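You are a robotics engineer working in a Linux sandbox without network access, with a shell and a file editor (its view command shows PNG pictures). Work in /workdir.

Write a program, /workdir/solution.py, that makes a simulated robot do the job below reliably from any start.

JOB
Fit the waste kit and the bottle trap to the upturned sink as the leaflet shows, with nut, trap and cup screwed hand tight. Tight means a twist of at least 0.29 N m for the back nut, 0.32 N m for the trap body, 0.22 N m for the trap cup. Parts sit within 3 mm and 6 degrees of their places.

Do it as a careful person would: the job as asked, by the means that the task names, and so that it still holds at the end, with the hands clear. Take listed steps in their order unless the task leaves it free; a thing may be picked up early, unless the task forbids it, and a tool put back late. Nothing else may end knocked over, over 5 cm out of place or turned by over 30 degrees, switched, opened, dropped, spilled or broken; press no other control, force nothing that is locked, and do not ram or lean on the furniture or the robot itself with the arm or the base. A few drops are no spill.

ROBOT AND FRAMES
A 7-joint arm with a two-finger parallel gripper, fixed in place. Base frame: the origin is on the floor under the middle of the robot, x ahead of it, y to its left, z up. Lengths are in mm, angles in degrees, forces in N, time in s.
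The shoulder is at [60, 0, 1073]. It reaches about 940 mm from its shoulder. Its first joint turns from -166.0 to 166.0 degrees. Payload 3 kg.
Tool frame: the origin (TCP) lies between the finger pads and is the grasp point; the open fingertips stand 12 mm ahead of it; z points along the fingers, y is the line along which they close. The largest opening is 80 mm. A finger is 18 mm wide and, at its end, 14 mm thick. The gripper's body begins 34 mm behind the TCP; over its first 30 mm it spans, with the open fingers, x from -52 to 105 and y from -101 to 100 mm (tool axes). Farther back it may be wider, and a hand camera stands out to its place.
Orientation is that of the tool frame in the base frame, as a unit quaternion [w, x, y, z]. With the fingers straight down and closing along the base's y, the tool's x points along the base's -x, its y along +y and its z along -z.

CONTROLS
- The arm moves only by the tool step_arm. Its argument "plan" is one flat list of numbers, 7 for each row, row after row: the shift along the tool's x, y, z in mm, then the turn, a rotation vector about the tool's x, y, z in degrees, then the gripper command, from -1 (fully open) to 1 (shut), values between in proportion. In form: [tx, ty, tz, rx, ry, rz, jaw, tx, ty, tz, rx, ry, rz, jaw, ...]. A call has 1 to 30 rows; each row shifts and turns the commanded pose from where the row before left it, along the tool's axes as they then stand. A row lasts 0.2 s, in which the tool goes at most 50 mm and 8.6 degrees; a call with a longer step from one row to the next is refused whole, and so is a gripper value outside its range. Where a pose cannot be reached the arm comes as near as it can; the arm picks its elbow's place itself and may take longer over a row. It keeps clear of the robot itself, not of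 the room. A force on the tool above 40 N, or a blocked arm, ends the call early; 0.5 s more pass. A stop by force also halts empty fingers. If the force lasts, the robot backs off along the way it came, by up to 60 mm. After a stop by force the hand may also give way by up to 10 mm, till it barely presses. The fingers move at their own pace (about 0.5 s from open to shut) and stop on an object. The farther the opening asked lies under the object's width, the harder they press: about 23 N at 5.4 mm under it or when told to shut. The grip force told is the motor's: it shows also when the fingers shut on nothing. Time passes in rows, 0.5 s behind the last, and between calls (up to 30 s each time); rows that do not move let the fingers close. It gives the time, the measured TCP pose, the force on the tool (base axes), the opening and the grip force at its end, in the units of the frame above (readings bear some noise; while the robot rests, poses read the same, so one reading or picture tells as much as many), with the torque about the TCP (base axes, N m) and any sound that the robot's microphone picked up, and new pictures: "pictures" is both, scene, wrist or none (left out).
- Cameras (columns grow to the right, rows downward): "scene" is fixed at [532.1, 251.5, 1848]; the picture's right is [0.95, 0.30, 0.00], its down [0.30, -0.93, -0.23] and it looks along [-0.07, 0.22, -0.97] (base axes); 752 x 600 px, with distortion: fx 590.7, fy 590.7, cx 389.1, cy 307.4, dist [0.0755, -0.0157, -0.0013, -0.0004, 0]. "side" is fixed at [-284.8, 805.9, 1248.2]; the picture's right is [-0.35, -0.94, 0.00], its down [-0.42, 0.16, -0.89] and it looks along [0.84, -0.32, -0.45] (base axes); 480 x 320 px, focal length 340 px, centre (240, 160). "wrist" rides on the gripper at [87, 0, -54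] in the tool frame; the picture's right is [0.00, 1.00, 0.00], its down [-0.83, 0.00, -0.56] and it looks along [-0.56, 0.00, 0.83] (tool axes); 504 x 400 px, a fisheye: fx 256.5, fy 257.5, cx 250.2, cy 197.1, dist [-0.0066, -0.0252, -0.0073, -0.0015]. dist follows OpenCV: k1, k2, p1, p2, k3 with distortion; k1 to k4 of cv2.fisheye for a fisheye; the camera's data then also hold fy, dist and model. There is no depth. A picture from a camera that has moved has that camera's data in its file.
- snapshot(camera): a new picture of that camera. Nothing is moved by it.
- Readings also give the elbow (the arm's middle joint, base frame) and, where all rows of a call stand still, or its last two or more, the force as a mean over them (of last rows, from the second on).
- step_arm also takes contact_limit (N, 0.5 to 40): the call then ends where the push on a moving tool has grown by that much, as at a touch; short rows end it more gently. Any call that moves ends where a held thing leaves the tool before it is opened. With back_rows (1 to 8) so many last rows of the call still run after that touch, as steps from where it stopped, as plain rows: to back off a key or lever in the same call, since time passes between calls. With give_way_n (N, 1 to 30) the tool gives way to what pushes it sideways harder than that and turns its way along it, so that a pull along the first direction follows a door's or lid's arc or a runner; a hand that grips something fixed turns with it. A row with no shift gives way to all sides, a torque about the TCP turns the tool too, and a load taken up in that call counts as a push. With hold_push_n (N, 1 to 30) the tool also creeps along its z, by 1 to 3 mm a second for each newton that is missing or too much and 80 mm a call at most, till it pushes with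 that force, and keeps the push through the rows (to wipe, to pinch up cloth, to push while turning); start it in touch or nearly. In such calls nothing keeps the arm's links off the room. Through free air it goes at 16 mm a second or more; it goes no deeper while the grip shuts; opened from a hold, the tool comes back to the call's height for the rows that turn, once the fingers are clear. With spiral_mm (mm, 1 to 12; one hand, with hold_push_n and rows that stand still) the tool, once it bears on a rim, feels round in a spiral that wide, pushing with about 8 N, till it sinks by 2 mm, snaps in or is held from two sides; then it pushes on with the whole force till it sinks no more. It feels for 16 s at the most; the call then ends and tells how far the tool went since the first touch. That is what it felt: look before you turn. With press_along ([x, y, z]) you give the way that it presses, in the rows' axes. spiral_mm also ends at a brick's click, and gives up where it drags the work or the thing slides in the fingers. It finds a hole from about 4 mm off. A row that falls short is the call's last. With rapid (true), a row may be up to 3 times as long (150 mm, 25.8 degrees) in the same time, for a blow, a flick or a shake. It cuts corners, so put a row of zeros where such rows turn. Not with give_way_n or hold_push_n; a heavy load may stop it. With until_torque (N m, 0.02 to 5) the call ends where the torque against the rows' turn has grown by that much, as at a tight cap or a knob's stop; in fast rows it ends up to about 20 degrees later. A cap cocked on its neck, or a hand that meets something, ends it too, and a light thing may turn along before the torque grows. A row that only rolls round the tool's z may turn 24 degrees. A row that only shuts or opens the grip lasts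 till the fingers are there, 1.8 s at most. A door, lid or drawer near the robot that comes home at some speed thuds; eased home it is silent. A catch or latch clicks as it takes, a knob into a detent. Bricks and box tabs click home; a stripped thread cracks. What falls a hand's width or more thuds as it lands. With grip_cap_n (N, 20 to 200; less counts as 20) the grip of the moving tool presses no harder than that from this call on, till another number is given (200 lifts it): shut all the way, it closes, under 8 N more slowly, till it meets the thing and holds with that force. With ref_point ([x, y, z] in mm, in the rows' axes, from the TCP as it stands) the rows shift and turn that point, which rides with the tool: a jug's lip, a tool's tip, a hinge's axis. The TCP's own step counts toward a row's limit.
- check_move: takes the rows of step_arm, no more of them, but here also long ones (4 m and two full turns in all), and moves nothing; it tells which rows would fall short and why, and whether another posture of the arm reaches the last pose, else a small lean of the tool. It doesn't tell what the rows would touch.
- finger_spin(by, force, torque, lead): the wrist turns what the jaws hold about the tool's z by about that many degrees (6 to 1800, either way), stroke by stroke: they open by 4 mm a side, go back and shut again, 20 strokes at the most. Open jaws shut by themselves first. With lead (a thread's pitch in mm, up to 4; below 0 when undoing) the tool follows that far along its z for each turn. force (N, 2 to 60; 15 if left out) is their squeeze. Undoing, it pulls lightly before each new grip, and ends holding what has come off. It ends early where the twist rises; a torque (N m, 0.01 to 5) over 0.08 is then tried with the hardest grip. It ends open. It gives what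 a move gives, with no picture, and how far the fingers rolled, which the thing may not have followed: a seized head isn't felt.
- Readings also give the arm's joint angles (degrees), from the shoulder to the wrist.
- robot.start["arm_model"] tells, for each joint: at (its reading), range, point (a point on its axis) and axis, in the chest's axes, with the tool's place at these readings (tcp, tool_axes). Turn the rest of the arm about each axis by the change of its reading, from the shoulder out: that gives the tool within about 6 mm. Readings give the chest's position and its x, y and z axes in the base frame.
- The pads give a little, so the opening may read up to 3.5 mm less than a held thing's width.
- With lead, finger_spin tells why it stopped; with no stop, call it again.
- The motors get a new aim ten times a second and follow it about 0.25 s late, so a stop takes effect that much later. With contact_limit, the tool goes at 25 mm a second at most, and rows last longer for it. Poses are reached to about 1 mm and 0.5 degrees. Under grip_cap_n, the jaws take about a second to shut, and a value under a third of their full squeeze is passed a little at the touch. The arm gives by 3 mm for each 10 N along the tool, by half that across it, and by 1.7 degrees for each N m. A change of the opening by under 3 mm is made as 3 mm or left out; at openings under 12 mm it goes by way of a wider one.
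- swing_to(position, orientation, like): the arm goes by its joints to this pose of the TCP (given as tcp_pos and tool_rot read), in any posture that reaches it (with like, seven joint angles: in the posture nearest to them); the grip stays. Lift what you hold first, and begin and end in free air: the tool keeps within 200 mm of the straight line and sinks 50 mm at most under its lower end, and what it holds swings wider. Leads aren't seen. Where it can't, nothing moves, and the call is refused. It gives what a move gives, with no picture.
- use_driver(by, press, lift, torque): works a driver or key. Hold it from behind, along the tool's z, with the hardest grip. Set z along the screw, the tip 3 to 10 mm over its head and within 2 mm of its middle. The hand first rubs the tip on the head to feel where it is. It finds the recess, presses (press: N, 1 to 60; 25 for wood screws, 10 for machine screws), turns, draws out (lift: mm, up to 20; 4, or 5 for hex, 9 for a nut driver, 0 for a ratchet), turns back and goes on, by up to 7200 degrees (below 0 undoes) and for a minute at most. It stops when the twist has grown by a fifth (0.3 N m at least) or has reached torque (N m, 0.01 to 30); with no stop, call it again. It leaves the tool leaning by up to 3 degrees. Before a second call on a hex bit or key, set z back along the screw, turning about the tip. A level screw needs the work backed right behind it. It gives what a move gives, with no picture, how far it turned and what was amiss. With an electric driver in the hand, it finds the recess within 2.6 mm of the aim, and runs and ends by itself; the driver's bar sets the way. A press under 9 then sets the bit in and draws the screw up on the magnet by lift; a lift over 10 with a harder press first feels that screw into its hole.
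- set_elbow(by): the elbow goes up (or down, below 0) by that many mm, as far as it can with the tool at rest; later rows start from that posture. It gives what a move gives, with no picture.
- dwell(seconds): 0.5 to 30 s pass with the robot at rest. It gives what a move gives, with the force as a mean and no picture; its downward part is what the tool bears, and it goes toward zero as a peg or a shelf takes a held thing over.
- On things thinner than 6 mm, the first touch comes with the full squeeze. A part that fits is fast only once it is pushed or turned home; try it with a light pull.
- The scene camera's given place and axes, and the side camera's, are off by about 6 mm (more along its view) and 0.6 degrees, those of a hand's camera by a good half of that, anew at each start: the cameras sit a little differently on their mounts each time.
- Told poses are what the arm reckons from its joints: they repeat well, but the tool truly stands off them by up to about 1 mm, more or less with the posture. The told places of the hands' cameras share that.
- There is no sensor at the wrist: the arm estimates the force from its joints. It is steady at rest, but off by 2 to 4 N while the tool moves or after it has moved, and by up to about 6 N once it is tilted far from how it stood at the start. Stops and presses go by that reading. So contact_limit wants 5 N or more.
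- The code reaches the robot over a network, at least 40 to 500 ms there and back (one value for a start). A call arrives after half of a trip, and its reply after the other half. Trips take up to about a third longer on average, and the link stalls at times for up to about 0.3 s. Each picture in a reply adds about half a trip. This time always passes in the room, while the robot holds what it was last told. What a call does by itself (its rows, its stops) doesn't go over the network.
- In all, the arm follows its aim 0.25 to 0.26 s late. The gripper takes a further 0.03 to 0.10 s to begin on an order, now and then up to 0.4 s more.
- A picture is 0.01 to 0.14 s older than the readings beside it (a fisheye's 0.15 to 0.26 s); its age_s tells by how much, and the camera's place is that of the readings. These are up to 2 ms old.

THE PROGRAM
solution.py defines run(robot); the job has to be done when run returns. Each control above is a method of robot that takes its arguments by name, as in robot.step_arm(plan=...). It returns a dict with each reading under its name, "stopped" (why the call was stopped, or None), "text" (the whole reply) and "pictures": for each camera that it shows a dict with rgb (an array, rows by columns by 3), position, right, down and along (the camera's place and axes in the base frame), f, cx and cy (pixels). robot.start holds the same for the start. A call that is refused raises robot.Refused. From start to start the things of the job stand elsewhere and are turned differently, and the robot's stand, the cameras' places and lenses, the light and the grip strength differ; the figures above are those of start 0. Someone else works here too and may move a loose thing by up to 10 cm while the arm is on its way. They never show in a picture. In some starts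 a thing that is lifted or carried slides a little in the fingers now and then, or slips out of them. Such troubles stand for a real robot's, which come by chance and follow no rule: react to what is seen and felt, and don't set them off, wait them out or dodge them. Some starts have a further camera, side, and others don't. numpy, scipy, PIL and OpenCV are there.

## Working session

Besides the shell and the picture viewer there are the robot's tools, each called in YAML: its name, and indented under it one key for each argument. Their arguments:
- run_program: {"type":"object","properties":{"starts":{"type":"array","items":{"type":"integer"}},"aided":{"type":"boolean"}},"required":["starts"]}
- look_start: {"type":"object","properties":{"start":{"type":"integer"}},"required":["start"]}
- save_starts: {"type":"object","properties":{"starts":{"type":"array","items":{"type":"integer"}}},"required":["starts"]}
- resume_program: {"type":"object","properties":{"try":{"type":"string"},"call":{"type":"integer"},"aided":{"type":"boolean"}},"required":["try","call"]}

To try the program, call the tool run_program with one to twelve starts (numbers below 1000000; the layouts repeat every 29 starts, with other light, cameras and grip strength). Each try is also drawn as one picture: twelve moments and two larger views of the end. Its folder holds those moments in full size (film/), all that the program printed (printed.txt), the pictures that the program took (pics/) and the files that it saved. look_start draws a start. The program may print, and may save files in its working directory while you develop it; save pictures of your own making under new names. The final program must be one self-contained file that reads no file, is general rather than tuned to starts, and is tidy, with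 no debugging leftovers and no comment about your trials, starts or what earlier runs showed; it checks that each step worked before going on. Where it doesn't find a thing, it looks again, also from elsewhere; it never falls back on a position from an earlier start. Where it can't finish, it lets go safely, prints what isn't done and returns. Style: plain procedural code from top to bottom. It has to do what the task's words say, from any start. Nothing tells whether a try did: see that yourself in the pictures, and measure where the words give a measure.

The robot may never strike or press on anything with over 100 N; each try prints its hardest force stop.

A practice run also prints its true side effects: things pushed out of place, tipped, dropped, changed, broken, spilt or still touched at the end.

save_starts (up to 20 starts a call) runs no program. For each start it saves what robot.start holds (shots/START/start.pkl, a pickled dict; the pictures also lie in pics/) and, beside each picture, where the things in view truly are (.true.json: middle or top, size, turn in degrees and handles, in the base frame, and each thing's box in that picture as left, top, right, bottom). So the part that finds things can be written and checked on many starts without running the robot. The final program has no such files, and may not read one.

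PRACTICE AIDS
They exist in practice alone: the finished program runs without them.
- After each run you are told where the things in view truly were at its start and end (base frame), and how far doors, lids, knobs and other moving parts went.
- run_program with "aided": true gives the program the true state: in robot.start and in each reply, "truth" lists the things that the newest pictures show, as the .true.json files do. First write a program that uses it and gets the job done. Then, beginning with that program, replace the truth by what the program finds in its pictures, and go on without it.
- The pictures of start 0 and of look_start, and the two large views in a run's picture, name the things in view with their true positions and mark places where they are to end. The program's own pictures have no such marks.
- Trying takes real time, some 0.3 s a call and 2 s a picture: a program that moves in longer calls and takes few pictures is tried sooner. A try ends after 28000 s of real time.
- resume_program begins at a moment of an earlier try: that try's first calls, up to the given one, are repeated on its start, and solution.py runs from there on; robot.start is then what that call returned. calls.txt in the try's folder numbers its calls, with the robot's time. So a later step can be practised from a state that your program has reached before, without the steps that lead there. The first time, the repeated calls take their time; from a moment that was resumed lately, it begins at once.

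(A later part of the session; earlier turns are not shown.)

```bash
cd /workdir && cat src/p6*
```

```text
# ---------------------------------------------------------------- handling a part

def load():
    """The pose of the held part."""
    return S['tool'] @ S['grip']


def check_grip():
    """Makes sure that the part is still in the fingers, and measures how it sits there.

    Gives the picture and the share of the part's outline that was found in it.
    """
    name, v = S['held'], look()
    if abs(S['opening'] - WIDTH[name]) > 2.5:
        raise RuntimeError(f'the {name} is not in the fingers')
    share, T = fit(SHAPE[name], load(), [v], (0.7, 0.7, 0.7, 3, 3, 3))
    slid = S['grip']
    for mm, reaches in ((6, FAR), (2.5, NEAR)):
        jolts = [shift(x, 0, z) @ turn('y', 2 * a) for x in (0, mm, -mm) for z in (0, mm, -mm) for a in (0, mm, -mm)]
        better, U = best(fit(SHAPE[name], S['tool'] @ jolt @ slid, [v], (3, 3, 3, 4, 4, 4), reaches) for jolt in jolts)
        slid = inv(S['tool']) @ U
    if better > share + 0.1:
        share, T = better, U
    soft = name in (SEAL, CUP_SEAL) and apart(T, load())[0] < 8  # it bends in the grip, which misleads the fit by a little
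    if share > 0.35 and not soft:
        S['grip'] = inv(S['tool']) @ T
    return v, share


def creep(goal, force=7):
    """Moves the tool slowly towards a pose until it feels a touch twice in one place. Gives how far it still has to go."""
    left = np.inf
    for _ in range(4):
        why = follow([goal], mm=4, contact_limit=force)
        if not why:
            return 0
        if 'as much as was asked' not in why:
            raise RuntimeError(why)
        before, left = left, apart(S['tool'], goal)[0]
        if before - left < 1:
            break
    return left


def grip(name, T):
    """Shuts the fingers on the part at T and lifts it a little."""
    jaws(0)
    S['held'], S['grip'] = name, inv(S['tool']) @ T
    S['grip'][1, 3] = np.sign(S['grip'][1, 3]) * max(0, GRIPS[name][0][1] - 0.5)  # the pads have drawn it between them
    move(shift(z=25) @ S['tool'], mm=8)
    check_grip()


def take(name, T, g):
    """Takes the loose part at T with the grasp g, after a last look at it."""
    jaws(gape(name))
    travel(T @ g @ shift(z=-45))
    share, seen = fit(SHAPE[name], T, [look()], (2, 2, 0.5, 0.5, 0.5, 1), NEAR, neighbours(name, T))
    if share < 0.42 or apart(T, seen)[0] > 5:
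        raise RuntimeError(f'the {name} is no longer where it was')
    goal = seen @ g
    move(goal @ shift(z=-35), mm=10)
    left = creep(goal)
    if left > 5:
        raise RuntimeError(f'something is in the way to the {name}')
    if left:
        move(S['tool'] @ shift(z=-0.7))
    else:
        settle(goal)
    S['taken'] = S['tool']
    grip(name, seen)


def let_go():
    name, S['held'] = S['held'], None
    S['at'][name] = load()
    jaws(WIDTH[name] + 11)


def put_down(goal):
    """Lowers the held part till it stands, with the tool about at the goal, and draws the hand back."""
    move(shift(z=15) @ goal, mm=8)
    creep(shift(z=-6) @ goal)
    move(shift(z=1) @ S['tool'])
    let_go()
    move(shift(z=20) @ S['tool'] @ shift(z=-30), mm=12)


def relocate(name, spot):
    """Puts the held part down in that pose, and looks how it has come to rest."""
    travel(shift(z=30) @ spot @ inv(S['grip']))
    check_grip()
    put_down(spot @ inv(S['grip']))
    locate(name)


def make_room(name):
    """Puts aside the nearest of the loose parts around one that cannot be grasped. Tells whether there was one."""
    distance = {other: apart(T, S['at'][name])[0] for other, T in S['at'].items() if other != name and other not in S['fitted']}
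    for other in sorted(distance, key=distance.get):
        way = distance[other] < 170 and plan(other, aside=True)
        if way:
            take(other, *way[:2])
            relocate(other, way[2])
            return True
    return False


def fetch(name):
    """Takes the part with a grasp that serves to fit it; if there is none, it first puts the part down another way."""
    for _ in range(7):
        if name not in S['at']:
            raise RuntimeError(f'the {name} is not to be found')
        way = plan(name)
        if not way and make_room(name):
            continue
        way = way or plan(name, least=-3)
        if not way:
            raise RuntimeError(f'the {name} cannot be grasped where it lies')
        take(name, *way[:2])
        if way[2] is None:
            return
        relocate(name, way[2])
    raise RuntimeError(f'the {name} cannot be brought into a good grasp')


def recover():
    """After a mishap: lays a held part back where it came from, and draws the open hand back."""
    if S['held'] and S['opening'] > 1.5:
        follow([shift(z=15 if S['tool'][2, 3] < SINK_TOP else 70) @ S['tool']], mm=10)
        travel(shift(z=30) @ S['taken'])
        put_down(S['taken'])
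    else:
        if S['held']:
            let_go()
        follow([S['tool'] @ shift(z=-45)], mm=10)


# ---------------------------------------------------------------- fitting a part

ENTRY = {COLLAR: 31, NUT: 51, BODY: 101, TUBE: 136.5, CUP: 163}  # where a part's middle is when it is to be let go, pushed or turned
THREAD = {NUT: (2.3, 0.35, 0.45), BODY: (2.3, 0.38, 0.54), CUP: (2.7, 0.3, 0.38)}  # the pitch; the twists (N m) to seat and to tighten


def on_sink(T):
    return inv(S['sink']) @ T


def find_stack(shape, views, others):
    """Measures the sink's place anew, as it shifts a little under the work. Tells whether it is still about there."""
    share, sink = fit(shape, S['sink'], views, (3, 3, 0.1, 0.01, 0.01, 0.7), others=others)
    if share > 0.4:
        S['sink'] = sink
        S['fixtures'] = fixtures()
    return share > 0.4


def line_up(name):
    """Brings the held part over the stack, in line with it, and gives the tool's pose there."""
    poses, cost = hover_costs(name, inv(S['grip'])[None])
    pose = on_sink(poses[cost.argmin()])
    for _ in range(4):
        hover = S['sink'] @ pose @ inv(S['grip'])
        travel(shift(*unit(hover[:3, 0] * [1, 1, 0]) * -45) @ hover)
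        v, share = check_grip()
        if not find_stack(stack(), [v], [(SHAPE[name], load())]):
            raise RuntimeError('the sink is no longer where it was')
        before = S['grip']
        hover = S['sink'] @ pose @ inv(before)
        if share < 0.42 or lean(hover) > 25:
            break
        move(hover, mm=15)
        check_grip()
        distance, angle = apart(before, S['grip'])
        if distance < 1.5 and angle < 3:
            S['grip'] = before
            return hover
    raise RuntimeError(f'the {name} has slid in the fingers')


def drop_on(name):
    """Lets a ring fall over the stack from as low as the inner finger allows."""
    hover = line_up(name)
    tips = apply(hover, np.array([(x, 0, 12) for x in (-9, 9)]))[:, 2].min()
    goal = shift(z=SINK_TOP + stack_top(name) + 2 - tips) @ hover
    move(goal, mm=8)
    settle(goal)
    let_go()


def press(force, **options):
    """Presses the held part straight down."""
    step([np.zeros(6)] * 10, hold_push_n=force, press_along=[float(-x) for x in S['tool'][2, :3]], **options)


def lower_on(name):
    """Lowers the part over the stack, and feels round for the way in where it meets a rim."""
    for _ in range(3):
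        hover = line_up(name)
        move(shift(z=-15) @ hover, mm=8)
        settle(shift(z=-15) @ hover)
        creep(shift(z=ENTRY[name] - (0 if name == COLLAR else 6) - on_sink(hover @ S['grip'])[2, 3]) @ hover)
        if on_sink(load())[2, 3] > ENTRY[name] + 4:
            press(9, spiral_mm=3)
        if on_sink(load())[2, 3] < ENTRY[name] + 4:
            return
        follow([shift(z=hover[2, 3] - S['tool'][2, 3]) @ S['tool']], mm=8)
    raise RuntimeError(f'the {name} does not go on')


def on_axis(height, way):
    """The tool's pose on the stack's axis, straight down, so high over the sink's top, with its x at that heading."""
    return shift(*S['sink'][:2, 3], SINK_TOP + height) @ turn('z', way) @ DOWN


def grip_height(name, T):
    """How high over the sink's top the TCP holds the part that is at T on the stack."""
    return max(T[2, 3] + GRIPS[name][0][2] + 12, stack_top(name) - 30)


def spin(name, by, torque):
    """Turns the part between the fingers. Tells whether it stopped at that twist."""
    why = note(S['robot'].finger_spin(by=by, force=20, torque=torque, lead=np.sign(by) * THREAD[name][0]))['stopped']
    S['jaw'] = 1 - min(S['opening'], 80) / 40
    if why and by > 0 and 'torque asked' not in why:
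        raise RuntimeError(why)
    return bool(why)


def screw(name):
    """Screws home the part between the fingers, and tightens it."""
    stops = 0
    for _ in range(5):
        stops = stops + 1 if spin(name, 800, THREAD[name][1]) else 0
        if stops and (spin(name, 60, THREAD[name][2]) or stops > 1):
            S['tight'].add(name)
            return
    raise RuntimeError(f'the {name} does not take on its thread')


def rise(name):
    """Draws the open hand up off the stack."""
    follow([shift(z=max(15, SINK_TOP + stack_top(name) + 30 - S['tool'][2, 3])) @ S['tool']], mm=15)


def set_on(name):
    """Puts the held part on the stack and brings it home."""
    if name in RINGS:
        drop_on(name)
    else:
        lower_on(name)
    if name == TUBE:
        press(24)
        if on_sink(load())[2, 3] < SEAT[TUBE] + 3:
            S['tight'].add(TUBE)
    if name in (COLLAR, TUBE):
        let_go()
    if name in THREAD:
        goal = on_axis(grip_height(name, on_sink(load())), heading(S['tool']))
        distance, angle = apart(S['tool'], goal)
        if distance > 2 or angle > 2.5:
            let_go()
            move(goal, mm=5)
            settle(goal)
        S['at'][name], S['held'] = load(), None
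        screw(name)
    rise(name)


def inspect(name):
    """Looks at the stack from three sides. Gives the part's pose on it, in the sink's frame, or None if it is not there."""
    for _ in range(2):
        seat = S['sink'] @ shift(z=SEAT[name])
        views = look_around(seat[:3, 3] + [0, 0, half_height(name)], 3)
        if find_stack(stack() + PAD, views, [(SHAPE[name], seat)]):
            break
        find_sink()
    others = [(stack(), S['sink'])]
    starts = [S['sink'] @ shift(z=z) for z in np.arange(SEAT[name], stack_top(name) + half_height(name) + 3, 5)]
    quality, T = best(judge(name, T, views, (2, 2, 3, 3, 3, 3), others, NEAR) for T in starts)
    if quality < 0.5 or name in KEYED or not seated(name, on_sink(T)):
        quality, T = best([(quality, T), best_fit(name, starts[::2], views, others)])
    return on_sink(T) if quality > (0.3 if name in RINGS else 0.4) else None


def seated(name, T):
    """Whether a part at T in the sink's frame is in its place."""
    aligned = name not in KEYED or abs(heading(T)) < 4.5
    return norm(T[:2, 3]) < 2.5 and abs(T[2, 3] - SEAT[name]) < 2.8 and lean(T) < 4.5 and aligned


# ---------------------------------------------------------------- mending

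def come_down(name, height, way, opening, force=7):
    """Comes down on the stack's axis with the fingers so far apart, to that height or a touch. Gives what is left to go."""
    poses = np.array([on_axis(height, way), on_axis(height, way + 180)])
    goal = poses[np.abs(postures(poses)[0][:, 6] + 60).argmin()]
    over = shift(z=max(SINK_TOP + stack_top(name), apply(S['at'][name], hull(name))[:, 2].max()) + 20 - goal[2, 3]) @ goal
    travel(over)
    jaws(opening)
    settle(over)
    return creep(goal, force)


def free_ring(name, T):
    """Pinches a ring that hangs on the stack, lets it fall again from level over the middle, and strokes it down."""
    (inner, _), (outer, _) = SHAPE[name][0][1][:2]
    normal = T[:3, 2] * np.sign(T[2, 2])
    way = heading(S['sink']) + np.degrees(np.arctan2(normal[1], normal[0]))
    come_down(name, max(T[2, 3] + 5, SEAT[name] + 12, stack_top(name) - 30), way, 76)
    jaws(2 * outer - 3)
    ring_pose, up = shift(*apply(S['sink'], T[:3, 3])), shift(z=9)
    levelling = nudge(np.r_[0, 0, 0, unit(np.cross(S['sink'][:3, :3] @ normal, [0, 0, 1])) * min(lean(T), 20)])
    follow([up @ S['tool'], up @ shift(*S['sink'][:2, 3], ring_pose[2, 3]) @ levelling @ inv(ring_pose) @ S['tool']], mm=8)
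    jaws(2 * outer + 10)
    rise(name)
    come_down(name, grip_height(name, shift(z=SEAT[name] + 8)), way + 90, 2 * inner + 2)


def take_off(name, T):
    """Takes the part between the fingers off the stack again; it is unscrewed first if need be."""
    S['tight'].discard(name)
    if name in THREAD and T[2, 3] < ENTRY[name] + 3:
        if not any(spin(name, -800, 0.7) for _ in range(3)):
            raise RuntimeError(f'the {name} does not come off its thread')
        T = on_sink(S['tool'] @ DOWN @ shift(z=-GRIPS[name][0][2] - 12))
    grip(name, S['sink'] @ T)
    poses = free_poses(name)
    spot = poses[(effort(name, poses, inv(S['grip'])[None])[:, 0] + np.linspace(0, 3, len(poses))).argmin()]
    move(shift(z=max(0, SINK_TOP + stack_top(name) + half_height(name) + 20 - load()[2, 3])) @ S['tool'], mm=10)
    S['taken'] = spot @ inv(S['grip'])
    recover()


def mend(name, T):
    """Puts right a part that is on the stack at T, but not in its place or not tight."""
    if name in RINGS:
        free_ring(name, T)
    elif name == TUBE:
        come_down(name, SEAT[TUBE] + half_height(TUBE) + 2, heading(S['sink']) + 90, 20, 32)
        S['tight'].add(TUBE)
    elif come_down(name, grip_height(name, T), heading(S['sink'] @ T) + (90 if name == BODY else 0), 80) > 3:
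        raise RuntimeError(f'the fingers do not get round the {name}')
    elif name in THREAD and name not in S['tight'] and T[2, 3] < ENTRY[name] + 3 and lean(T) < 5:
        screw(name)
    elif name == BODY and name in S['tight'] and heading(T) > 0 and seated(name, T @ turn('z', -6)):
        spin(name, max(6, heading(T)), 0.63)
    else:
        return take_off(name, T)
    rise(name)


# ---------------------------------------------------------------- the job

def install(name):
    """Fits one part. After each try it looks where things are now, and goes on from there."""
    mishap = False
    for attempt in range(8):
        try:
            if mishap:
                recover()
            mishap, T = False, inspect(name) if attempt else None
            if T is None:
                for other in PARTS[PARTS.index(name):]:
                    if attempt or other not in S['at']:
                        locate(other)
                fetch(name)
                set_on(name)
                continue
            S['at'][name] = S['sink'] @ T
            if seated(name, T) and (name in S['tight'] or name not in (*THREAD, TUBE)):
                S['fitted'][name] = shift(z=SEAT[name]) @ turn('z', heading(T))
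                return
            mend(name, T)
        except (RuntimeError, S['robot'].Refused) as why:
            print(f'{name}: {why}')
            mishap = True
    if mishap:
        recover()
    raise RuntimeError(f'the {name} could not be fitted')


def run(robot):
    S.update(robot=robot, jaw=-1, held=None, at={}, fitted={}, tight=set(), fixtures=[], off={'wrist': np.zeros(6), 'scene': np.zeros(6)})
    learn_arm(robot.start)
    note(robot.start)
    try:
        find_sink()
        for name in PARTS:
            install(name)
        park(near_side())
    except (RuntimeError, robot.Refused) as why:
        print(f'Stopped: {why}. Not fitted:', ', '.join(name for name in PARTS if name not in S['fitted']) or 'nothing')
        if S['held']:
            creep(shift(z=BOARD - S['tool'][2, 3]) @ S['tool'])
            let_go()
        follow([shift(z=80) @ S['tool']], mm=10)
```

```bash
cd /workdir && cat src/p3.py src/p4.py
```

```text
# ---------------------------------------------------------------- cameras

def view_of(picture, hand=None):
    """A picture with its camera's told pose; a wrist picture also keeps the tool's pose and the opening."""
    img = cv2.GaussianBlur(picture['rgb'].astype(np.float32), (0, 0), 0.7)
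    told = frame(np.array([picture['right'], picture['down'], picture['along']], float).T, picture['position'])
    return dict(picture, img=img, log=np.log(img + 12), told=told, hand=hand, name='wrist' if hand else 'scene')


def camera(v):
    return v['told'] @ nudge(S['off'][v['name']])


def project(v, P, C=None):
    C = camera(v) if C is None else C
    X = (P - C[:3, 3]) @ C[:3, :3]
    k = v.get('dist', [0] * 5)
    if v.get('model') == 'fisheye':
        r = np.hypot(X[..., 0], X[..., 1]) + 1e-9
        a = np.minimum(np.arctan2(r, X[..., 2]), 1.35)
        s = a * np.polyval([k[3], k[2], k[1], k[0], 1], a * a) / r
        x, y = X[..., 0] * s, X[..., 1] * s
    else:
        x, y = (np.clip(X[..., i] / np.maximum(X[..., 2], 1), -1.2, 1.2) for i in (0, 1))
        r2 = x * x + y * y
        s = np.polyval([k[4], k[1], k[0], 1], r2)
        x, y = x * s + 2 * k[2] * x * y + k[3] * (r2 + 2 * x * x), y * s + k[2] * (r2 + 2 * y * y) + 2 * k[3] * x * y
    return np.stack([v['f'] * x + v['cx'], v.get('fy', v['f']) * y + v['cy']], -1)


def sample(img, uv):
    uv = uv.astype(np.float32)
    return cv2.remap(img, uv[..., 0], uv[..., 1], cv2.INTER_LINEAR, borderMode=cv2.BORDER_REPLICATE)


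def through(P, eye, low, high):
    """Which of the lines from the points P to the eye pass through the box."""
    with np.errstate(all='ignore'):
        a, b = (low - P) / (eye - P), (high - P) / (eye - P)
    near, far = np.minimum(a, b).max(-1), np.maximum(a, b).min(-1)
    return (near < far) & (far > 0) & (near < 1)


def in_sight(v, W):
    """Which of the points W are in the picture, and neither behind the hand nor behind the sink's bowl."""
    uv, eye = project(v, W), camera(v)[:3, 3]
    ok = ((uv > 4) & (uv < np.array(v['img'].shape[1::-1]) - 5)).all(-1)
    boxes = [(S['sink'], (-140, -78, -96), (140, 78, -6))] if 'sink' in S else []
    if v['hand']:
        tool, half = v['hand'][0], v['hand'][1] / 2
        ok &= norm(uv - [v['cx'], v['cy']], axis=-1) < 240
        boxes += [(tool, (-35, -102, -100), (22, 102, -33))]
        for side in (tool, tool @ turn('z', 180)):
            boxes += [(side, (-11, half - 1.5, -14), (11, half + 17, 14)), (side, (-13, half + 2, -36), (13, half + 30, -8))]
    for T, low, high in boxes:
        ok &= ~through(apply(inv(T), W), apply(inv(T), eye), np.array(low), np.array(high))
    return ok


# ---------------------------------------------------------------- outlines

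NEAR, FAR = (8, 6, 4, 3, 2, 1.5), (12, 9, 6, 4, 3, 2, 1.5)  # how far (pixels) a fit looks for edges, round by round


def hidden(shape, P, eye):
    """Which of the points P the shape hides from the eye (all in the shape's frame)."""
    out = np.zeros(len(P), bool)
    for F, profile in shape:
        if F is None:
            continue
        A, D = apply(inv(F), P), unit(eye - P) @ F[:3, :3]
        (x, y, z), (dx, dy, dz) = A.T[..., None], D.T[..., None]
        (r0, z0), (r1, z1) = np.array(profile[:-1], float).T, np.array(profile[1:], float).T
        with np.errstate(all='ignore'):
            t = (z0 - z) / dz
            r = np.hypot(x + t * dx, y + t * dy)
            hit = (z0 == z1) & (t > 0.8) & ((r - r0) * (r - r1) < 0)
            k = (r1 - r0) / (z1 - z0)
            r = r0 + k * (z - z0) - 0.05
            a, b = dx * dx + dy * dy - (k * dz) ** 2, x * dx + y * dy - r * k * dz
            root = np.sqrt(b * b - a * (x * x + y * y - r * r))
            for t in ((root - b) / a, (-root - b) / a):
                hit |= (t > 0.8) & ((z + t * dz - z0) * (z + t * dz - z1) < 0)
        out |= hit.any(1)
    return out


def circle(r, z, gap):
    a = np.linspace(0, 2 * np.pi, max(1, int(2 * np.pi * r / gap)), endpoint=False)
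    return np.c_[r * np.cos(a), r * np.sin(a), z + 0 * a], np.c_[-np.sin(a), np.cos(a), 0 * a]


def line(ends, gap):
    a, b = np.array(ends, float)
    n = int(norm(b - a) / gap + 0.5)
    return a + (np.arange(n)[:, None] + 0.5) / max(n, 1) * (b - a), np.tile(unit(b - a), (n, 1))


def outline(shape, eye, gap):
    """Points on the shape's edges that are seen from the eye, with their directions (all in the shape's frame)."""
    out = []
    for F, profile in shape:
        if F is None:
            out.append(line(profile, gap))
            continue
        x, y, height = apply(inv(F), eye)
        edges = [circle(r, z, gap) for r, z in dict.fromkeys(profile) if r > 0]
        for (r0, z0), (r1, z1) in zip(profile[:-1], profile[1:]):
            c = (r0 + (r1 - r0) / (z1 - z0) * (height - z0)) / (np.hypot(x, y) + 1e-9) if z1 > z0 else 2
            if abs(c) < 1:
                for a in np.arctan2(y, x) + np.array([1, -1]) * np.arccos(c):
                    edges.append(line([(r * np.cos(a), r * np.sin(a), z) for r, z in ((r0, z0), (r1, z1))], gap))
        out += [(apply(F, P), D @ F[:3, :3].T) for P, D in edges]
    P, D = (np.vstack(x) for x in zip(*out))
    keep = ~hidden(shape, P, eye)
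    return P[keep], D[keep]


def skin(shape, eye, gap):
    """Points on the shape's outer faces that are seen from the eye (all in the shape's frame)."""
    P = np.vstack([apply(F, circle(r, z, gap)[0]) for F, profile in shape for a, b in zip(profile[:-1], profile[1:]) if b[1] >= a[1]
                   for r, z, _ in line([(*a, 0), (*b, 0)], min(gap, 0.01 + np.hypot(b[0] - a[0], b[1] - a[1])))[0]])
    return P[~hidden(shape, P, eye)]


def unhidden(v, W, others):
    """Which of the points W the picture shows, with the other shapes at their poses."""
    ok, eye = in_sight(v, W), camera(v)[:3, 3]
    for shape, T in others:
        ok &= ~hidden(shape, apply(inv(T), W), apply(inv(T), eye))
    return ok


def edges_near(v, W, D, reach):
    """For points W with directions D: the pixel of the best edge across each, the way across, and its strength."""
    uv = project(v, W)
    along = unit(project(v, W + 0.5 * D) - uv)
    across = along[:, ::-1] * [1, -1]
    s = np.arange(-reach - 1.0, reach + 1.01, 0.5)
    path = uv[:, None] + s[None, :, None] * across[:, None]
    colours = sum(sample(v['img'], path + k * along[:, None]) for k in (-1.2, 0, 1.2)) / 3
    slope = norm(colours[:, 2:] - colours[:, :-2], axis=2)
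    s, a, b, c = s[2:-2], slope[:, :-2], slope[:, 1:-1], slope[:, 2:]
    merit = np.sqrt(b) * (b >= a) * (b > c) * np.exp(-(s / reach) ** 2)
    i, j = np.arange(len(W)), merit.argmax(1)
    a, b, c, found = a[i, j], b[i, j], c[i, j], merit[i, j] > 0
    at = s[j] + 0.25 * (a - c) / np.minimum(a - 2 * b + c, -1e-6)
    return uv + np.where(found, at, 0)[:, None] * across, across, b * found


def fit(shape, T, views, slack, reaches=NEAR, others=(), mount=None, gap=3):
    """Draws the shape's outline onto the edges in the pictures. Gives the share of the outline found, and its pose.

    slack tells how far the pose may be off; with mount, the camera's own pose is corrected too, within that slack.
    """
    name, share = views[0]['name'], 0
    sigma = np.r_[slack, mount or []]
    total = np.r_[np.zeros(6), S['off'][name] if mount else []]
    for reach in reaches:
        rows = []
        for v in views:
            C = camera(v)
            P, D = outline(shape, apply(inv(T), C[:3, 3]), gap)
            ok = unhidden(v, apply(T, P), others)
            if ok.sum() < 8:
                continue
            W, D = apply(T, P[ok]), D[ok] @ T[:3, :3].T
            goal, across, strength = edges_near(v, W, D, reach)
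            uv = project(v, W, C)
            pull = ((project(v, W + 0.01 * np.eye(3)[:, None], C) - uv) * across).sum(2).T / 0.01
            J = [pull, np.radians(np.cross(W - T[:3, 3], pull))]
            if mount:
                J += [-pull @ C[:3, :3], -np.radians(np.cross(W - C[:3, 3], pull)) @ C[:3, :3]]
            rows.append(np.c_[np.hstack(J), ((goal - uv) * across).sum(1), strength])
        if not rows:
            return 0, T
        rows = np.vstack(rows)
        J, miss, strength = rows[:, :-2], rows[:, -2], rows[:, -1]
        d = np.zeros(len(sigma))
        for _ in range(6):
            w = 0.5 * np.clip((strength - 4) / 20, 0, 1) / (1 + ((miss - J @ d) / (0.35 * reach)) ** 2) ** 2
            d = np.linalg.solve(J.T @ (J * w[:, None]) + np.diag(sigma ** -2.0), J.T @ (w * miss) - total / sigma ** 2)
        total += d
        T = shifted(T, d[:6])
        if mount:
            S['off'][name] = total[6:].copy()
        share = np.mean((strength > 6) & (np.abs(miss - J @ d) < 1))
    return share, T


def best(fits):
    return max(fits, key=lambda f: f[0])


# ---------------------------------------------------------------- colours and search

def tints(v):
    """Each pixel's red over green, green over blue and brightness, as logarithms, taken against the board's wood."""
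    if 'tints' not in v:
        W = apply(S['board'], np.mgrid[-430:431:8, -150:151:8, :1].reshape(3, -1).T)
        W = W[in_sight(v, W) & (np.abs(apply(inv(S['sink']), W)[:, :2]) > (195, 122)).any(1)]
        tint = v['log'] @ np.float32([[1, 0, 0], [-1, 1, 1], [0, -1, 0]])
        weights = norm(W - camera(v)[:3, 3], axis=1) ** -2.0
        if len(W) > 20 and not S['held']:
            wood = sample(tint, project(v, W)[None])[0]
            S['wood', v['name']] = np.quantile(wood, 0.5, axis=0, weights=weights, method='inverted_cdf')
        v['tints'] = tint - S['wood', v['name']]
    return v['tints']


def likeness(v, name):
    """How well each pixel has the part's colour, from 0 to 1."""
    if name not in v:
        low, high = np.float32(COLOUR[name]).T
        off = np.maximum(np.maximum(low - tints(v), tints(v) - high), 0) / np.float32([0.06, 0.06, 0.15])
        v[name] = np.exp(-(off ** 2).sum(2))
    return v[name]


def layer(v, W, pitch, name):
    """The picture as it falls on the level grid W: how sharp an edge runs in each of eight directions, and the likeness."""
    uv = project(v, W)
    blur = 0.4 * norm(uv[len(uv) // 2, uv.shape[1] // 2] - uv[len(uv) // 2 - 1, uv.shape[1] // 2])
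    flat = sample(cv2.GaussianBlur(v['log'], (0, 0), max(blur, 0.1)), uv)
    gx, gy = (cv2.Sobel(flat, -1, *d) / 4 for d in ((0, 1), (1, 0)))
    c, s = (gx * gx - gy * gy).sum(2), (2 * gx * gy).sum(2)
    m = np.hypot(c, s) + 1e-9
    out = [cv2.dilate(np.maximum(c * np.cos(a) + s * np.sin(a), 0) ** 2 / m / (m + 0.05), np.ones((3, 3)))
           for a in np.float32(np.arange(8) * np.pi / 4)]
    out.append(sample(likeness(v, name), uv) if name else 0 * m)
    return np.float32(out) * in_sight(v, W)


def search(shape, poses, v, area, half, pitch, name=None, gap=6, count=4):
    """Slides the shape, in each of the poses, over the level area. Gives the best places with their scores.

    The poses stand about the area's origin, and half gives the area's half sizes.
    """
    eye = apply(inv(area), camera(v)[:3, 3])
    size = 2 * np.ceil(np.array(half) / pitch).astype(int) + 1
    rim = int((norm(outline(shape, np.array([1e3, 1e3, 1e3]), 20)[0], axis=1).max() + 30) / pitch)
    corner = -pitch * (size // 2 + rim)
    grid = np.moveaxis(np.indices(size + 2 * rim), 0, 2) * pitch + corner
    tiles = [np.linspace(0, n, int(n * pitch / (0.4 * eye[2])) + 2).astype(int) for n in size]
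    layers, found = {}, []
    for i0, i1, j0, j1 in [(*a, *b) for a in zip(tiles[0][:-1], tiles[0][1:]) for b in zip(tiles[1][:-1], tiles[1][1:])]:
        cell = np.array([i0 + i1, j0 + j1]) // 2
        for pose in poses:
            T = shift(*(cell - size // 2) * pitch) @ pose
            P, D = outline(shape, apply(inv(T), eye), gap)
            n = len(P)
            P = apply(T, np.vstack([P, skin(shape, apply(inv(T), eye), 2 * gap)]) if name else P)
            ray, z = (P - eye) / (P - eye)[:, 2:], np.round(P[:, 2] / (5 * pitch)) * 5 * pitch
            D = D @ T[:3, :3].T
            D = D - D[:, 2:] * ray[:n]
            kinds = np.r_[(np.round(np.arctan2(D[:, 1], D[:, 0]) * 8 / np.pi).astype(int) + 4) % 8, np.full(len(P) - n, 8)]
            cells = np.round(((P + (z - P[:, 2])[:, None] * ray)[:, :2] - corner) / pitch).astype(int) - cell
            sums = np.zeros((2, i1 - i0, j1 - j0), np.float32)
            for (i, j), height, kind in zip(np.clip(cells, 0, 2 * rim), z, kinds):
                if height not in layers:
                    layers[height] = layer(v, apply(area, np.dstack([grid, np.full(grid.shape[:2], height)])), pitch, name)
                sums[kind // 8] += layers[height][kind, i + i0:i + i1, j + j0:j + j1]
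            score = sums[0] / n * (sums[1] / max(1, len(P) - n) if name else 1)
            for _ in range(2):
                i, j = np.unravel_index(score.argmax(), score.shape)
                found.append((score[i, j], area @ shift(*(np.array([i0 + i, j0 + j]) - size // 2) * pitch) @ pose))
                score[max(0, i - 10):i + 11, max(0, j - 10):j + 11] = 0
    kept = []
    for score, T in sorted(found, key=lambda f: -f[0]):
        if len(kept) < count and all((np.array(apart(T, U)) > (15, 25)).any() for _, U in kept):
            kept.append((score, T))
    return kept


# ---------------------------------------------------------------- finding the things

SCENE_SLACK, WRIST_SLACK = [5, 5, 8, 0.6, 0.6, 0.6], [4, 4, 4, 0.4, 0.4, 0.4]  # how far a camera may sit off its told pose


def look(name='wrist'):
    reply = step([np.zeros(6)], pictures=name)
    return view_of(reply['pictures'][name], (S['tool'], S['opening']) if name == 'wrist' else None)


def near_side():
    return 1 if S['reply']['joint angles'][0] > 40 else -1


def park(side):
    """Swings the arm off the table, to its left (1) or right (-1)."""
    travel(shift(*S['points'][0][:2], 1150) @ turn('z', 40 + 75 * side) @ shift(430) @ turn('z', 180) @ DOWN)


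def look_from_above(side):
    park(side)
    return look('scene')


def look_around(target, count, name=None, least=140):
    """Points the hand's camera at the target from so many sides, and gives the pictures."""
    ways = np.array([(a, b, d) for a in range(0, 360, 15) for b in (0, 15, 30) for d in least + np.array([0, 30, 60, 100, 140])])
    poses = np.array([shift(*target) @ turn('z', a) @ turn('y', b) @ DOWN @ shift(0.56 * d - 87, 0, 54 - 0.83 * d) for a, b, d in ways])
    Q, margin = postures(poses)
    sight = target + np.linspace(0.3, 1, 8)[:, None] * (apply(poses, np.array([[87, 0, -54]])) - target)
    cost = ways[:, 1] / 15 + ways[:, 2] / 60 + np.maximum(0, 25 - gaps(sight, solids(name)).min(1)) / 6
    cost[(margin < 5) | (clearance(poses, Q, 80, solids()) < 20) | (poses[:, 2, 3] < SINK_TOP + 15)] = np.inf
    if np.isinf(cost.min()):
        raise RuntimeError('the camera cannot be brought there')
    views = []
    for _ in range(count):
        i = (cost + np.abs(Q - S['reply']['joint angles']).max(1) / 120).argmin()
        travel(poses[i])
        views.append(look())
        cost += 4 * np.maximum(0, np.cos(np.radians(ways[:, 0] - ways[i, 0])))
    return views


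def find_flat(shape, poses, v, area, half, pitch, gap, slack):
    """The best fit of a large shape in the scene picture."""
    found = search(shape, poses, v, area, half, pitch, gap=2 * gap, count=6)
    return best(fit(shape, T, [v], slack, gap=gap) for _, T in found)


def find_bench(v):
    """Finds the board, the sink and the leaflet in the scene picture. Tells whether all three are clear in it."""
    eye, along = v['told'][:3, 3], v['told'][:3, 2]
    middle, level = shift(*eye + along * (BOARD - eye[2]) / along[2]), (9, 9, 0.1, 0.01, 0.01, 2)
    S.pop('sink', None)
    a, board = find_flat(PLANK, [turn('z', a) for a in np.arange(-135, 45, 1.5)], v, middle, (350, 350), 7, 10, level)
    a, board = fit(PLANK, board, [v], (30, 30, 0.1, 0.01, 0.01, 5), mount=SCENE_SLACK, gap=10)
    poses = [shift(z=SINK_TOP - BOARD) @ turn('z', a) for a in range(0, 360, 3)]
    b, S['sink'] = find_flat(SINK, poses, v, board, (200, 80), 3, 4, level)
    poses = [shift(z=TABLE - BOARD) @ turn('z', a) @ turn('x', 62) for a in range(-36, 37, 2)]
    c, S['leaflet'] = find_flat(SHEET, poses, v, board @ shift(0, 270), (250, 130), 5, 6, (9, 9, 0.1, 1, 1, 2))
    S['board'] = board
    S['fixtures'] = fixtures()
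    return min(a, b, c) > 0.4


def stack():
    """The tail with the parts fitted so far, as one shape in the sink's frame."""
    return TAIL + [piece for name, T in S['fitted'].items() for piece in moved(SHAPE[name], T)]


def calibrate(views, scene):
    """Finds the tail in the hand's pictures, and with it how both cameras sit on their mounts."""
    shape = stack()
    seen = [fit(shape, search(shape, [EYE], v, S['sink'], (30, 30), 1, gap=3)[0][1], [v], (3, 3, 6, 0.1, 0.1, 0.01))[1] for v in views]
    A = np.vstack([np.c_[np.eye(3)[:, :2], -v['told'][:3, :3]] for v in views])
    x = np.linalg.lstsq(A, np.concatenate([T[:3, 3] - [0, 0, SINK_TOP] for T in seen]), rcond=None)[0]
    S['off']['wrist'][:3] = x[2:]
    sink = frame(S['sink'][:3, :3], [*x[:2], SINK_TOP])
    share, sink = fit(shape + PAD, sink, views, (3, 3, 0.2, 0.01, 0.01, 1), (5, 4, 3, 2, 2, 1.5), mount=WRIST_SLACK)
    for key in ('board', 'leaflet', 'sink'):
        S[key] = sink @ inv(S['sink']) @ S[key]
    S['fixtures'] = fixtures()
    bench = moved(PLANK, S['board']) + moved(SINK, S['sink'])
    fit(bench, EYE, [scene], [0.001] * 6, FAR, mount=SCENE_SLACK, gap=6)
    return share > 0.5


def rests(name, pace):
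    """The ways in which a part lies on a level top, at headings so many degrees apart."""
    r, z = np.array(SHAPE[name][0][1]).T
    ways = [shift(z=z.max())]
    if name in (BODY, CUP):
        ways.append(shift(z=z.max()) @ DOWN)
    if name in (TUBE, CUP):
        ways.append(shift(z=r.max()) @ turn('x', 90))
    if name == BODY:
        ways += [shift(z=29) @ turn('y', 7) @ turn('x', a) for a in (86.5, -86.5)]
    return np.array([turn('z', a) @ T for T in ways for a in (range(0, 360, pace) if name in KEYED or lean(T) > 1 else [0])])


def judge(name, T, views, slack, others, reaches=FAR):
    """Fits a part to the pictures. Gives how well its outline and colour are borne out there, and its pose."""
    share, T = fit(SHAPE[name], T, views, slack, reaches, others)
    alike = [0]
    for v in views:
        W = apply(T, skin(SHAPE[name], apply(inv(T), camera(v)[:3, 3]), 4))
        if len(W):
            alike += list(sample(likeness(v, name), project(v, W)[None])[0][unhidden(v, W, others)])
    sunk = gaps(apply(T, hull(name)), S['fixtures'][:1]).min() < -4
    return share * np.mean(alike) ** 0.5 * (0.5 if sunk else 1), T


def best_fit(name, starts, views, others):
    """The best fit of a part from any of the starts, also with those tipped and turned."""
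    jolts = [EYE] + [turn(axis, a) for axis in 'xy' for a in (-20, 20)]
    T = best(judge(name, T @ jolt, views, (6, 6, 6, 12, 12, 8), others) for T in starts for jolt in jolts)[1]
    jolts = [turn(axis, a) for axis in 'xy' for a in (-8, 8)] + [turn('z', a) for a in range(0, 360, 15 if name in KEYED else 360)]
    return best(judge(name, T @ jolt, views, (4, 4, 4, 8, 8, 8), others, NEAR) for jolt in jolts)


def neighbours(name, T):
    """The other parts that stand near enough to hide some of this one."""
    return [(SHAPE[other], U) for other, U in S['at'].items() if other != name and apart(T, U)[0] < 150]


def vacant(name, T):
    """Whether no other thing takes up that place."""
    return gaps(T[None, :3, 3] + [0, 0, 5], solids(name))[0] > 0


def candidates(name, v):
    """The likeliest places of a part in a picture of the whole bench: on the table, the board or the sink."""
    found = (search(SHAPE[name], rests(name, 15), v, S['board'] @ shift(0, 50, -3), (620, 250), 2.5, name, gap=5, count=60)
             + search(SHAPE[name], rests(name, 30), v, S['sink'], (130, 70), 2.5, name, gap=5))
    places = []
    for score, T in sorted(found, key=lambda f: -f[0]):
        on_tail = norm(T[:2, 3] - S['sink'][:2, 3]) < 45
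        if score > 0.35 and vacant(name, T) and not on_tail and all(apart(T, U)[0] > 40 for U in places):
            places.append(T)
    return places[:3]


def guesses(name):
    """Where a part may be: where it was seen last, then what new pictures from more and more places suggest."""
    yield from [S['at'][name]] if name in S['at'] else candidates(name, S['scene'])
    S['scene'] = look_from_above(near_side())
    S['at'].pop(name, None)
    yield from candidates(name, S['scene'])
    for u in (-300, 300, 0):
        yield from candidates(name, look_around(apply(S['board'], np.array([u, 0, 0])), 1, least=330)[0])


def locate(name):
    """Finds a loose part and measures its pose from close by. One that is not found is struck off the known ones."""
    for guess in guesses(name):
        views, others = look_around(guess[:3, 3], 2, name), neighbours(name, guess)
        floor = SINK_TOP if guess[2, 3] > SINK_TOP else BOARD + (4 if name in RINGS else -3)
        area = frame(S['board'][:3, :3], [*guess[:2, 3], floor])
        starts = [T for _, T in search(SHAPE[name], rests(name, 15), views[0], area, (30, 30), 1.5, name, gap=4)]
        quality, T = best_fit(name, starts + [guess], views, others)
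        if quality > 0.48 and vacant(name, T):
            if lean(T) < 7:
                level = shift(*T[:3, 3]) @ turn('z', heading(T if name in KEYED else area)) @ (EYE if T[2, 2] > 0 else DOWN)
                T = fit(SHAPE[name], level, views, (3, 3, 3, 0.01, 0.01, 3), (4, 3, 2, 1.5), others)[1]
            S['at'][name] = T
            return


def find_sink():
    """Finds the bench in a picture from above, and the sink's tail on it from close by."""
    for side in (near_side(), -near_side()):
        S['scene'] = look_from_above(side)
        if find_bench(S['scene']) and calibrate(look_around(S['sink'][:3, 3] + [0, 0, 45], 4), S['scene']):
            return
    raise RuntimeError('the sink is not to be found')
```

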